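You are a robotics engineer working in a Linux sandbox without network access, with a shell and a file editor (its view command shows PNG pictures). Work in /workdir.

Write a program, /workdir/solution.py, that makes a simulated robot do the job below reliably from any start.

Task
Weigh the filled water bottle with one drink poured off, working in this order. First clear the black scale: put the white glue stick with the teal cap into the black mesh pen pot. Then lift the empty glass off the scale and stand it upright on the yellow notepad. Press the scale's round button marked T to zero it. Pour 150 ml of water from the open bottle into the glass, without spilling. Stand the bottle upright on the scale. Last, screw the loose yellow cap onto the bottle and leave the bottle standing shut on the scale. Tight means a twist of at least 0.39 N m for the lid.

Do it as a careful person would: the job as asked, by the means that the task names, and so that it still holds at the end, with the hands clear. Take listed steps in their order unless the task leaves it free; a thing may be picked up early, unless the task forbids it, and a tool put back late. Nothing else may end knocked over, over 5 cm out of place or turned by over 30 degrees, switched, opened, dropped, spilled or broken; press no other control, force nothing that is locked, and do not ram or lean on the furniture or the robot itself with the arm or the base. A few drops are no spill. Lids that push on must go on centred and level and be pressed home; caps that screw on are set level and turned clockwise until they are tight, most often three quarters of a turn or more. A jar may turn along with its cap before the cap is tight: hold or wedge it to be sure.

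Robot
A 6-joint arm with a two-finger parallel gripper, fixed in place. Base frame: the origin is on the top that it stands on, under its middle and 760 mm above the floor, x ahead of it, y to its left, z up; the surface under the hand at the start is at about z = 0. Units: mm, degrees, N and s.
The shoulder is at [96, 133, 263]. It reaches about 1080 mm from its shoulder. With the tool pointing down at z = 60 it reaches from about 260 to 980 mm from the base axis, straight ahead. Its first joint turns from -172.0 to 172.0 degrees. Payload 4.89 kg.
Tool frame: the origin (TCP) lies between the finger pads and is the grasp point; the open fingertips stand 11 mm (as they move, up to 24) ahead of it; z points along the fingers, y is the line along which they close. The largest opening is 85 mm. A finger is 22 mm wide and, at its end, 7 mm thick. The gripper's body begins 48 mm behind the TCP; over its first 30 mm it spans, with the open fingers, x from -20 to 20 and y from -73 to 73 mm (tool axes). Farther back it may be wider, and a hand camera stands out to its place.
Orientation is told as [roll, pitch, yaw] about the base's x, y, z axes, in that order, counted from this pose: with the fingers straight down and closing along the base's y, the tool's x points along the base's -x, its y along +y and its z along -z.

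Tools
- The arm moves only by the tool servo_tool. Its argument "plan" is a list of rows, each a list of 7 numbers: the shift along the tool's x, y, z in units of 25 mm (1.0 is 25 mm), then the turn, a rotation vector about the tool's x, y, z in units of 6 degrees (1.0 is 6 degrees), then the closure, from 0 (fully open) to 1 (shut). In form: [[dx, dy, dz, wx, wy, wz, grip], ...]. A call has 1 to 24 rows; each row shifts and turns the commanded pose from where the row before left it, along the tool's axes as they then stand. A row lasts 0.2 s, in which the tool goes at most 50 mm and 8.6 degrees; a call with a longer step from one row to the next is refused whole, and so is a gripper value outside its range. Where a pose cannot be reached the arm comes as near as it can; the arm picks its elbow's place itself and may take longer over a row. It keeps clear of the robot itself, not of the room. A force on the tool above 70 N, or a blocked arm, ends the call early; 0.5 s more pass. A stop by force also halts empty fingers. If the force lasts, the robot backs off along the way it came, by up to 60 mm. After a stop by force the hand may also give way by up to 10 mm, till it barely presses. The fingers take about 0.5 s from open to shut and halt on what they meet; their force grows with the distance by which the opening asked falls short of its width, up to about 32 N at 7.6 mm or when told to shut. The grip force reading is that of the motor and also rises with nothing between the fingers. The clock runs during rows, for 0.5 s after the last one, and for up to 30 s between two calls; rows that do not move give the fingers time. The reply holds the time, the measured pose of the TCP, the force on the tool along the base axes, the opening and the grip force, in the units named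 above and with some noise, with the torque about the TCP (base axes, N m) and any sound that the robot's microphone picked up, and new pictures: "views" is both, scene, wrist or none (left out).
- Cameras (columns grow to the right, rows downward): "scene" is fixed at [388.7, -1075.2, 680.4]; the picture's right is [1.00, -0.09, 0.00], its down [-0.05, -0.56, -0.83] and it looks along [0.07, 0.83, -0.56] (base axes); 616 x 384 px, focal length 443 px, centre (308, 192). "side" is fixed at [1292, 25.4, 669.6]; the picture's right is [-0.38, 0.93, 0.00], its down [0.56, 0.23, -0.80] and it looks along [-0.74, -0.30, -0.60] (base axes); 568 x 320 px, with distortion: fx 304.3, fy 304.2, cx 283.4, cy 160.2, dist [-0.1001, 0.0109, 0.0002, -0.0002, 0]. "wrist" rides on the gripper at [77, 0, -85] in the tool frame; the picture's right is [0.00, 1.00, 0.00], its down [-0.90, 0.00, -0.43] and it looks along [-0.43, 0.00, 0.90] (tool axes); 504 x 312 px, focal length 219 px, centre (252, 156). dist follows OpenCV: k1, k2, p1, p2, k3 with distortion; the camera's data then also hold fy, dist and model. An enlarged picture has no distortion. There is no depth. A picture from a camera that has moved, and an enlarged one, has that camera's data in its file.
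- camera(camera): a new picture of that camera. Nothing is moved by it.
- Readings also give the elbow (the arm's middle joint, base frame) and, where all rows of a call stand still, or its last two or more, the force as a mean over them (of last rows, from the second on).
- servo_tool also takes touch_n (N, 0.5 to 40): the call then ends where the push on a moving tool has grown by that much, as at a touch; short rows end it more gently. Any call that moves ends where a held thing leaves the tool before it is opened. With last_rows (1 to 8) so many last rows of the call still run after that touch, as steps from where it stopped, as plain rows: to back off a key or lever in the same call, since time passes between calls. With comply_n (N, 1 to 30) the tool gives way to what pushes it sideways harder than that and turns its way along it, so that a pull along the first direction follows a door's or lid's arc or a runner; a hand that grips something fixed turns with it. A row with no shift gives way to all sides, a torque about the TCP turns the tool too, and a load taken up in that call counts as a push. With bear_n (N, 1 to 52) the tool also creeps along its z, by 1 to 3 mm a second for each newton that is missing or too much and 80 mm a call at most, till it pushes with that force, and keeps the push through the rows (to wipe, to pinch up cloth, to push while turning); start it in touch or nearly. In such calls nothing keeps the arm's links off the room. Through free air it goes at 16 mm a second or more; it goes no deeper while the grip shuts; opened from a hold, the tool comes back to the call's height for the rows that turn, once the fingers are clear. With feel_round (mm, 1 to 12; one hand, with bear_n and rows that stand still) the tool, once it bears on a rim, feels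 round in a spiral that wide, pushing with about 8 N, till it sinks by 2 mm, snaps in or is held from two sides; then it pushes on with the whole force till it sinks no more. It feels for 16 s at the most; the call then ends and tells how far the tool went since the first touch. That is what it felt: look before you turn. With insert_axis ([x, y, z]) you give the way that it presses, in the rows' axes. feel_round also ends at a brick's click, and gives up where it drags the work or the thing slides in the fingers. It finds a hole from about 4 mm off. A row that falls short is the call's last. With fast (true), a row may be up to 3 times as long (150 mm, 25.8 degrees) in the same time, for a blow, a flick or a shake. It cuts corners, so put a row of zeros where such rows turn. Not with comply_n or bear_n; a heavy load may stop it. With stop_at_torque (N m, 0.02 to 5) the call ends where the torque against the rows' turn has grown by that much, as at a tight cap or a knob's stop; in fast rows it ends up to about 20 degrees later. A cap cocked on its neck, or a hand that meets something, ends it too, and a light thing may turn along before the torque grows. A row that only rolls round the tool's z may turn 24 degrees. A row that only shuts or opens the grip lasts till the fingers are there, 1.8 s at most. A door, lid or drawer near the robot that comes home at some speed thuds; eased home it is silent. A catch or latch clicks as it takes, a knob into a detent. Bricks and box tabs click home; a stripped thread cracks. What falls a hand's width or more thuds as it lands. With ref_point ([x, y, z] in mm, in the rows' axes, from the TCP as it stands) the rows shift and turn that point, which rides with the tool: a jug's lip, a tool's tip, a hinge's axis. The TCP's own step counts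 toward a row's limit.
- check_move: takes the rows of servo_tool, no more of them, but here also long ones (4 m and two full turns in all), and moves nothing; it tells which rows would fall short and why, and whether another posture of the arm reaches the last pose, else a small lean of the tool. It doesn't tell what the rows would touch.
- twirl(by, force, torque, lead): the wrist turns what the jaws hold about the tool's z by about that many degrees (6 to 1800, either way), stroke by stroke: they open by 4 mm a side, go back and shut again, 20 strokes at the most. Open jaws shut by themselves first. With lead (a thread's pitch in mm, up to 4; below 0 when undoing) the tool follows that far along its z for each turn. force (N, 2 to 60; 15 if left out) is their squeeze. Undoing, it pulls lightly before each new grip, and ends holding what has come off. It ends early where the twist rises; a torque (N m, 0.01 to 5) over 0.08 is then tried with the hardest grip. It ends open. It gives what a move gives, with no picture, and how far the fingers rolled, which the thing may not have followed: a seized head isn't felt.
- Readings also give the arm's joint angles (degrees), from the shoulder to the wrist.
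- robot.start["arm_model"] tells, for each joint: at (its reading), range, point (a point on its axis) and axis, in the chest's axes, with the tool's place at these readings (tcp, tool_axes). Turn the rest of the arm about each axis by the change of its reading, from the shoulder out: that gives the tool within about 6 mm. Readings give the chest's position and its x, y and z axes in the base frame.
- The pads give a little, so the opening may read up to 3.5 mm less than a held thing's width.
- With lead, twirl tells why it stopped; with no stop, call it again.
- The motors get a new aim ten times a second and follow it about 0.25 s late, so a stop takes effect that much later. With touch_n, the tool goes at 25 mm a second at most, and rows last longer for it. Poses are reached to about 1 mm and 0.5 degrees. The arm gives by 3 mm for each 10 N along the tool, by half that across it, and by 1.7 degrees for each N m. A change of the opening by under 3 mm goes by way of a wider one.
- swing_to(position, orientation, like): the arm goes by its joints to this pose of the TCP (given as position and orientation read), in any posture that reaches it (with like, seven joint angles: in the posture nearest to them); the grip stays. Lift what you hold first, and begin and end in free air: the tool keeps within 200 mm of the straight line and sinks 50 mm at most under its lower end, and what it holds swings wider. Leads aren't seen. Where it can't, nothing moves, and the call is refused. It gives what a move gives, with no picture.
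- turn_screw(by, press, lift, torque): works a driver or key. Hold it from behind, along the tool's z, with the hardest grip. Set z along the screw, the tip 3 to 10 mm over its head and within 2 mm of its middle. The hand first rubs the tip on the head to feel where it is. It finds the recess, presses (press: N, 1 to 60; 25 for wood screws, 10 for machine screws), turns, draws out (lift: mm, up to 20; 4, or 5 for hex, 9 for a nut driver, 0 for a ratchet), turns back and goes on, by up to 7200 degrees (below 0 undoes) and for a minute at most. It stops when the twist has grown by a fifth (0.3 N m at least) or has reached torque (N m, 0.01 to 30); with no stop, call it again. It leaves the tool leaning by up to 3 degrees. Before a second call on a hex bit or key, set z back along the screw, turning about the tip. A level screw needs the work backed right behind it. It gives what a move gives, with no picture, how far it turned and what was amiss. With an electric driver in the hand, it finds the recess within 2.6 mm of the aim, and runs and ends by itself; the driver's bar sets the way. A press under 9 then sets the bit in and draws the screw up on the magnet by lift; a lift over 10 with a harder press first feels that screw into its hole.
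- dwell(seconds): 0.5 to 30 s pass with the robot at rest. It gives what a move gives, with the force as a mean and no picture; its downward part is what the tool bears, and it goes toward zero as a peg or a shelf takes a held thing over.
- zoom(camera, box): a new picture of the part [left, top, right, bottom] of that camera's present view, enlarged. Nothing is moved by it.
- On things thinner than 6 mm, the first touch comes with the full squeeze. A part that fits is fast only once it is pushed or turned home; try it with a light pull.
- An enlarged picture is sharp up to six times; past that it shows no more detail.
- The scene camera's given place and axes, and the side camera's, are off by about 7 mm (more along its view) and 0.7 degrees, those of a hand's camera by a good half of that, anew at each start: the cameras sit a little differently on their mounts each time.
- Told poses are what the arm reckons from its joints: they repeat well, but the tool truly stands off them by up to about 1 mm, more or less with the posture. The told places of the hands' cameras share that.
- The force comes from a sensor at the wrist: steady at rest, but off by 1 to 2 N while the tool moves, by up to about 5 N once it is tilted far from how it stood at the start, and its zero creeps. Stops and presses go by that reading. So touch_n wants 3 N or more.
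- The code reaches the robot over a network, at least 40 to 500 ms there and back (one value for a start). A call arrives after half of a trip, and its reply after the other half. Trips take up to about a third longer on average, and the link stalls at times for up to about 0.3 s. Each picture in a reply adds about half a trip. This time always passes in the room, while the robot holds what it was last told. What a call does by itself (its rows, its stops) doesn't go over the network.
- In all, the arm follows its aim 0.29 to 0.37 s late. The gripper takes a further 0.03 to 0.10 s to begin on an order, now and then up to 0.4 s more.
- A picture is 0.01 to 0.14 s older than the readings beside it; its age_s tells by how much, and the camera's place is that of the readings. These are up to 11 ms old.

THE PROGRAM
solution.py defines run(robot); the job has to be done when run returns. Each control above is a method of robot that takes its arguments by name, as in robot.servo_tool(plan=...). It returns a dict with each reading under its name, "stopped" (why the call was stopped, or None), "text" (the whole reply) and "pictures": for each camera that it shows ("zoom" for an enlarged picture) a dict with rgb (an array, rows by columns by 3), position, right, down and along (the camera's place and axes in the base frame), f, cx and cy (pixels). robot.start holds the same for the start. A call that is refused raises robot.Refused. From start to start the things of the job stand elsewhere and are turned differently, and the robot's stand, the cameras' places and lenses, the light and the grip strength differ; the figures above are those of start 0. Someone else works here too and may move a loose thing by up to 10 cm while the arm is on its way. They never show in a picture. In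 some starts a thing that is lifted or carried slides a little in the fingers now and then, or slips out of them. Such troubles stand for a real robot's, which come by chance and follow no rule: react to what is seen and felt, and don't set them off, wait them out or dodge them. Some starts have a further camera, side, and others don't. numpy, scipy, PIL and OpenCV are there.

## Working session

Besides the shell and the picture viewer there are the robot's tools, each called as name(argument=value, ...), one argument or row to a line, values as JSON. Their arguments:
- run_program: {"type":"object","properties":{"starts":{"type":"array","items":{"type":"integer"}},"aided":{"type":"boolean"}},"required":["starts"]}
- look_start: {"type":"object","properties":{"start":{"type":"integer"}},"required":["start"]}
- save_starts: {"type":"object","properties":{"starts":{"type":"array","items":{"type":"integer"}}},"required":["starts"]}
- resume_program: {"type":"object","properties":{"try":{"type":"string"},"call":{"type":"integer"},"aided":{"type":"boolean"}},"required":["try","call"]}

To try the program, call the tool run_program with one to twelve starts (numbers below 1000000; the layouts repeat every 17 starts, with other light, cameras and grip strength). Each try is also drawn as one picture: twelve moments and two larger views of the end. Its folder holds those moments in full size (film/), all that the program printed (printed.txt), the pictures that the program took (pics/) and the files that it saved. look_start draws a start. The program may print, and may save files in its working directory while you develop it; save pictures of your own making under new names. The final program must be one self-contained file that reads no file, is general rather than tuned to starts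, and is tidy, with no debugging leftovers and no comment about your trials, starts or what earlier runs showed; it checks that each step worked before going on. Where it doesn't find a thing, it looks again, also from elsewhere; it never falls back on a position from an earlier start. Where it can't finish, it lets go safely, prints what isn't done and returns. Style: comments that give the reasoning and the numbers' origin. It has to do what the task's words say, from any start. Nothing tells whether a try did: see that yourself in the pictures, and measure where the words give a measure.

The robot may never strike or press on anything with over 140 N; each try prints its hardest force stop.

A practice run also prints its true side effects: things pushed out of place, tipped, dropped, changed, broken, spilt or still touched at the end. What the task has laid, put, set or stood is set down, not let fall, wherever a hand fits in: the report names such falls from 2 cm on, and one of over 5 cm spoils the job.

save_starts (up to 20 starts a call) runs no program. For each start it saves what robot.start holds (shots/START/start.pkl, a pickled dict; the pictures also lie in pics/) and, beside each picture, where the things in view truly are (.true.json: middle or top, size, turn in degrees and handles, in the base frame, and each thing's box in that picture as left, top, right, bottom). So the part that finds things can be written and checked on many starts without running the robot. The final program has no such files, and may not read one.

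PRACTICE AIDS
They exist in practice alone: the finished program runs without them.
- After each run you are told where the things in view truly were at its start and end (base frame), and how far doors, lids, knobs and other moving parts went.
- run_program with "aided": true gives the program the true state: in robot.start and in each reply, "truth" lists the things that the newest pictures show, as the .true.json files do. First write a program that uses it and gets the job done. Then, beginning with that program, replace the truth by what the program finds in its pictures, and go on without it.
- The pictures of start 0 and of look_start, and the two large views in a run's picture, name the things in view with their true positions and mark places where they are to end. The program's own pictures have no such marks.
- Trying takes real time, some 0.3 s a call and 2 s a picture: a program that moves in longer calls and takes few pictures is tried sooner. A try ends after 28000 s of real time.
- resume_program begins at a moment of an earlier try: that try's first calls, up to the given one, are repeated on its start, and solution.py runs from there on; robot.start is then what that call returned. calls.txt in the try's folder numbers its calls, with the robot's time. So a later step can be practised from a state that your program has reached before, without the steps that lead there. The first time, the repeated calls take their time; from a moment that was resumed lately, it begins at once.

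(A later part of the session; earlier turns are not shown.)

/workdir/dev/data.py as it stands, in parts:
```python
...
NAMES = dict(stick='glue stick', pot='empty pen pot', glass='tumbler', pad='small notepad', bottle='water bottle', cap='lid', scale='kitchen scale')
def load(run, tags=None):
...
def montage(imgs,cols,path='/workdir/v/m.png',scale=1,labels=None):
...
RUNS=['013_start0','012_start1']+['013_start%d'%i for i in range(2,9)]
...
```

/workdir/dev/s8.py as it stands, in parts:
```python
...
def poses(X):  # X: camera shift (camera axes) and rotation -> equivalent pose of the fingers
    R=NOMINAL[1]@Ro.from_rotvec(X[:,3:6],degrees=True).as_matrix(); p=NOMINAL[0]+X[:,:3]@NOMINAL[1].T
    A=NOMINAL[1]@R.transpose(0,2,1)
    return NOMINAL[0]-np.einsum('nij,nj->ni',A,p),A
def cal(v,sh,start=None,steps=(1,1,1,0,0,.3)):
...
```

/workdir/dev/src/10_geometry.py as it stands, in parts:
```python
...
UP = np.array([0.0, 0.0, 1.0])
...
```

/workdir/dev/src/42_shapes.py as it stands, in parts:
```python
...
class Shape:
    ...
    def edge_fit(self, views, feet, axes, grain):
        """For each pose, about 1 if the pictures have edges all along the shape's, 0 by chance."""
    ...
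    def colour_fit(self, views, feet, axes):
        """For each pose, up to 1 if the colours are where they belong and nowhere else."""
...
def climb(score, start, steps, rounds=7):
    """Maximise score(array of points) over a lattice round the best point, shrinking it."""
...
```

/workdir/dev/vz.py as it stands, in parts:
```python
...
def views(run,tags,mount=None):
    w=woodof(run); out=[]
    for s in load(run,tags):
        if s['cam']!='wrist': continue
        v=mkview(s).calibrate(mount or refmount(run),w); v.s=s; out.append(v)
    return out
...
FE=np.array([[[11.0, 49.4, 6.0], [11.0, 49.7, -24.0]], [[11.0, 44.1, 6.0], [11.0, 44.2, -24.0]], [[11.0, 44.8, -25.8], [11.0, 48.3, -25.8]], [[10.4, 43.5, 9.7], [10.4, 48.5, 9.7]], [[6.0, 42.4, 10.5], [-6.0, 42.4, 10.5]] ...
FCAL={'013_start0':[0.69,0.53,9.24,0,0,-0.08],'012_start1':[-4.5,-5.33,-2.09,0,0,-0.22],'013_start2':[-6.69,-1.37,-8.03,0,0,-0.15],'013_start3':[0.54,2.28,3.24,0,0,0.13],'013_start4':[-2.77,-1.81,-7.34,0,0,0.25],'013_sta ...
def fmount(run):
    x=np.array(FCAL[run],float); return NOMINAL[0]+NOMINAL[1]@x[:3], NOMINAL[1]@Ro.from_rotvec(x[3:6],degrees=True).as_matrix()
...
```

View /workdir/v/m.png

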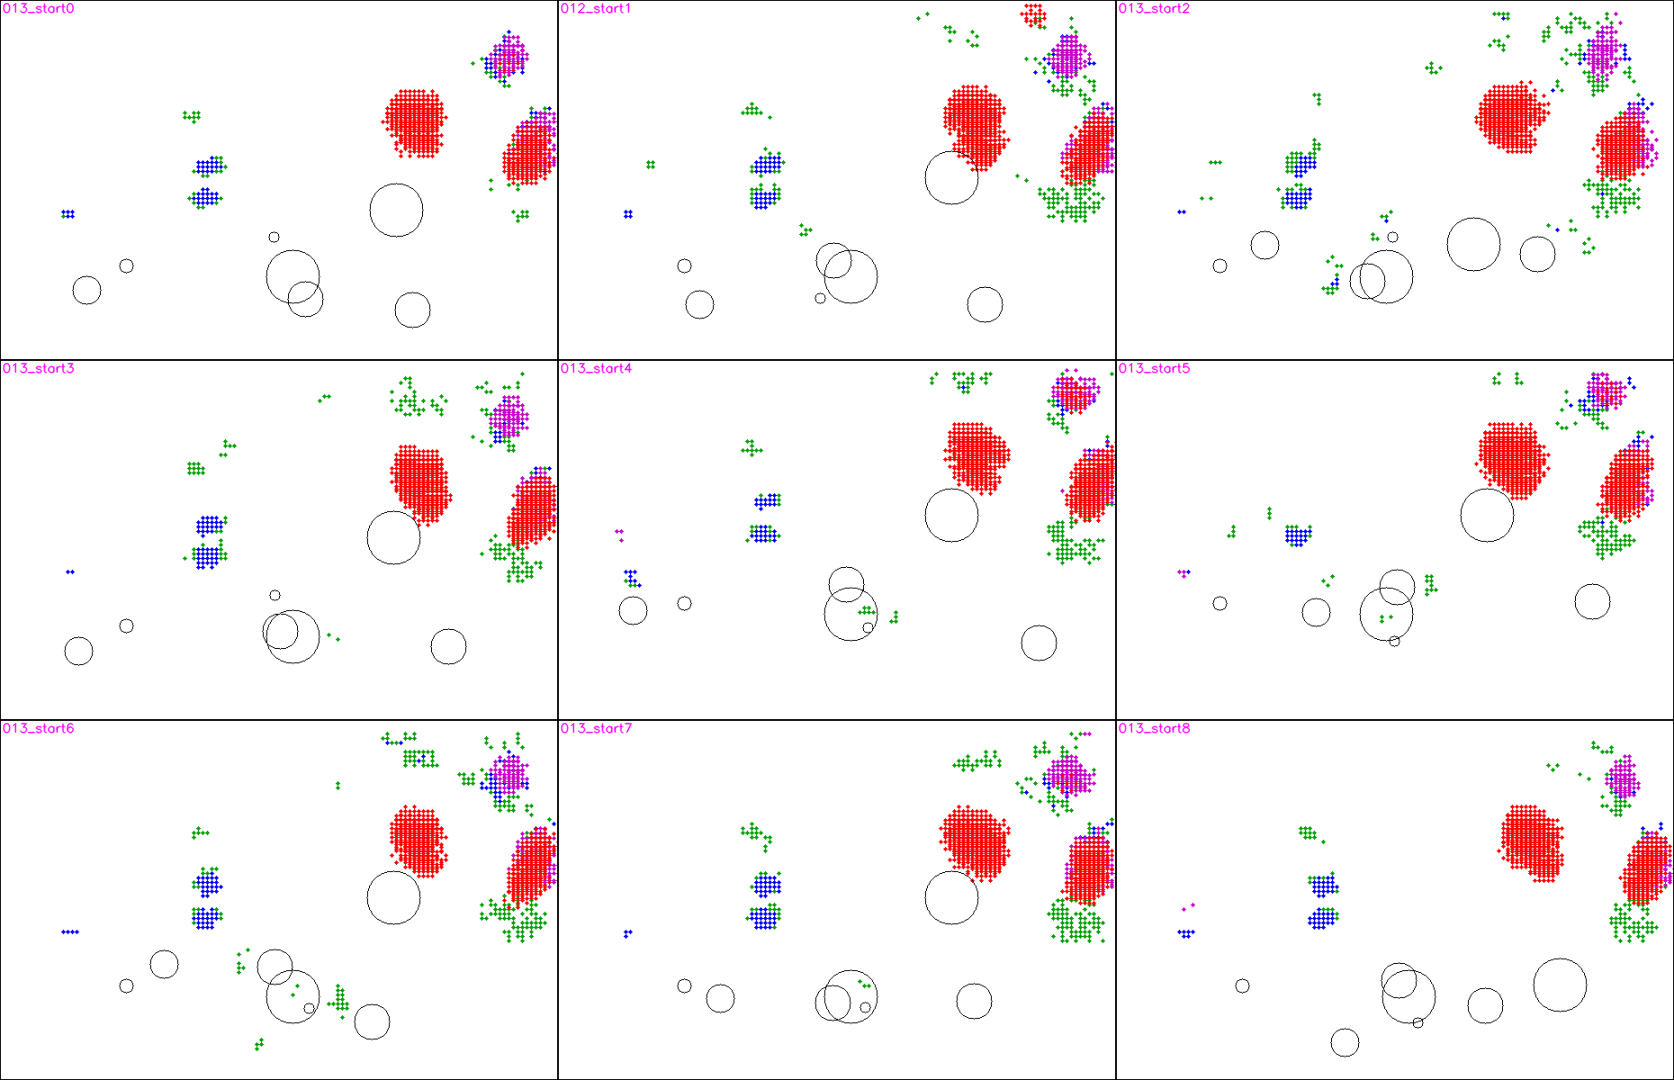

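```bash
cd /workdir/dev; cat > s17.py <<'E'
from vz import *
def in_hand(shape,views,foot,axes,pivot):
    y=views[0].tool[1][:,1]; across=np.cross(y,axes[:,2])
    def poses(p):
        spin=Rotation.from_rotvec(np.outer(p[:,2],y),degrees=True).as_matrix()
        return pivot+np.einsum('nij,nj->ni',spin,foot-pivot+np.outer(p[:,0],axes[:,2])+np.outer(p[:,1],across)),spin@axes
    def score(p,g): return shape.edge_fit(views,*poses(p),g)+.5*shape.colour_fit(views,*poses(p))
    L=np.array(list(itertools.product(np.arange(-30,9,1.5),np.arange(-8,9,1.5),np.arange(-12,13,3))))
    p,s=climb(lambda p:score(p,shape.grain),L[score(L,1.5).argmax()],(1,1,1.5))
    f,a=poses(p[None]); return p,f[0],shape.edge_fit(views,f,a,shape.grain)[0]
for name,tags,H in [('stick','held_stick|over_pot',97),('glass','held_glass|over_pad',92),('cap','held_cap|over_neck',13),('bottle','held_bottle|over_scale',213)]:
    out=[]
    for run in RUNS:
        for v in views(run,tags,fmount(run)):
            t=v.s['truth'][NAMES[name]]; c=np.array(t['centre']); 
            p,f,e=in_hand(SHAPES[name],[v],c-H/2*UP,np.eye(3),v.tool[0]+v.tool[1][:,2]*(11 if name=='stick' else 19 if name=='cap' else 0))
            out.append('%s(%.1f %.1f %.1f e%.2f t%d)'%(run[-1],*p,e,t['tilt']))
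    print(name,' '.join(out))
S=load('013_start6','dropped_cap.*|look_capz|near_cap')
montage([s['pic']['rgb'] for s in S],4,scale=.8,labels=[s['tag'] for s in S])
E
python3 s17.py
```

```text
stick 0(-0.9 1.9 2.1 e0.54 t0) 0(0.4 -0.5 -6.6 e0.44 t0) 1(-8.9 8.8 -10.6 e0.39 t1) 1(-3.7 13.4 7.5 e0.33 t0) 2(-2.2 4.9 3.0 e0.47 t0) 2(3.0 -4.6 -12.5 e0.44 t0) 3(-2.6 -7.6 -5.5 e0.54 t1) 3(-4.7 11.3 6.7 e0.41 t0) 4(1.5 -0.7 -0.1 e0.55 t0) 4(-6.5 -1.0 10.5 e0.59 t0) 5(3.6 -0.7 -0.3 e0.49 t1) 5(-2.3 -1.6 0.8 e0.59 t0) 6(-3.7 4.7 2.3 e0.64 t1) 6(-4.0 4.5 2.1 e0.57 t0) 7(-1.8 5.1 3.2 e0.59 t1) 7(4.0 -6.1 -13.0 e0.44 t0) 8(-4.0 2.1 0.0 e0.47 t1) 8(-4.5 4.3 2.9 e0.59 t0)
glass 0(-1.9 -0.2 -0.5 e0.56 t0) 0(-0.1 -1.4 -0.7 e0.53 t0) 0(-1.3 0.2 0.8 e0.60 t0) 1(-0.6 -0.1 -0.4 e0.50 t0) 1(-1.6 1.5 0.0 e0.47 t0) 2(-1.1 -1.3 -1.0 e0.56 t1) 2(-0.7 -1.0 -2.1 e0.55 t0) 3(-1.2 -0.4 -0.5 e0.55 t1) 3(-2.2 0.0 0.1 e0.47 t0) 4(-1.3 0.9 0.2 e0.59 t0) 4(-1.7 0.7 0.0 e0.48 t0) 5(-2.0 0.6 -0.3 e0.61 t0) 5(-1.3 -0.4 -0.5 e0.52 t0) 6(-2.0 -0.9 -1.2 e0.58 t0) 6(-1.0 0.8 -0.5 e0.53 t0) 7(-0.7 0.2 -0.7 e0.55 t0) 7(-1.6 1.5 0.2 e0.45 t0) 8(-0.2 -0.7 0.2 e0.55 t1) 8(-1.1 0.2 0.4 e0.62 t0)
cap 0(-4.9 2.9 2.1 e0.50 t0) 0(-6.1 2.6 -5.9 e0.43 t0) 1(-22.7 5.3 -19.2 e0.35 t0) 1(-4.6 4.5 8.3 e0.45 t1) 2(-24.5 4.1 -19.3 e0.34 t0) 2(-8.0 7.9 4.8 e0.46 t0) 3(-20.9 5.9 -9.7 e0.35 t0) 3(-8.0 4.6 -3.1 e0.46 t0) 4(-22.5 3.0 -19.2 e0.37 t0) 4(-3.3 3.0 8.0 e0.44 t0) 5(-21.0 2.2 -19.3 e0.37 t0) 5(-4.3 4.4 10.1 e0.46 t0) 6(-20.6 3.2 -18.3 e0.35 t0) 6(-12.1 5.5 -11.2 e0.51 t180) 6(-6.0 7.0 3.4 e0.49 t180) 7(-20.6 3.3 -19.2 e0.35 t0) 7(-5.2 3.0 0.5 e0.48 t0) 8(-19.3 7.1 -7.6 e0.34 t0) 8(-4.2 2.6 7.6 e0.44 t0)
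bottle 0(-2.0 -2.9 6.7 e0.47 t1) 0(-2.3 -3.3 7.0 e0.50 t1) 1(-2.6 0.9 -5.3 e0.52 t0) 1(-3.2 1.5 -6.3 e0.47 t0) 2(-2.3 0.5 -4.8 e0.55 t1) 2(-1.7 -1.9 -1.3 e0.57 t0) 3(-1.5 -0.9 1.8 e0.41 t0) 3(-0.5 -3.0 -2.1 e0.43 t0) 4(-1.5 -1.0 -3.6 e0.43 t1) 4(-3.5 -2.8 -8.2 e0.35 t1) 5(0.7 -2.2 0.3 e0.37 t0) 5(-0.4 -1.0 -0.5 e0.32 t1) 6(-1.7 -1.7 -0.2 e0.39 t1) 6(-1.0 -2.3 0.7 e0.40 t1) 7(-3.2 -2.7 -5.8 e0.44 t1) 7(-3.4 2.2 -6.7 e0.50 t1) 8(-2.6 3.9 -2.4 e0.43 t0) 8(-2.1 -1.4 5.1 e0.48 t5)
```

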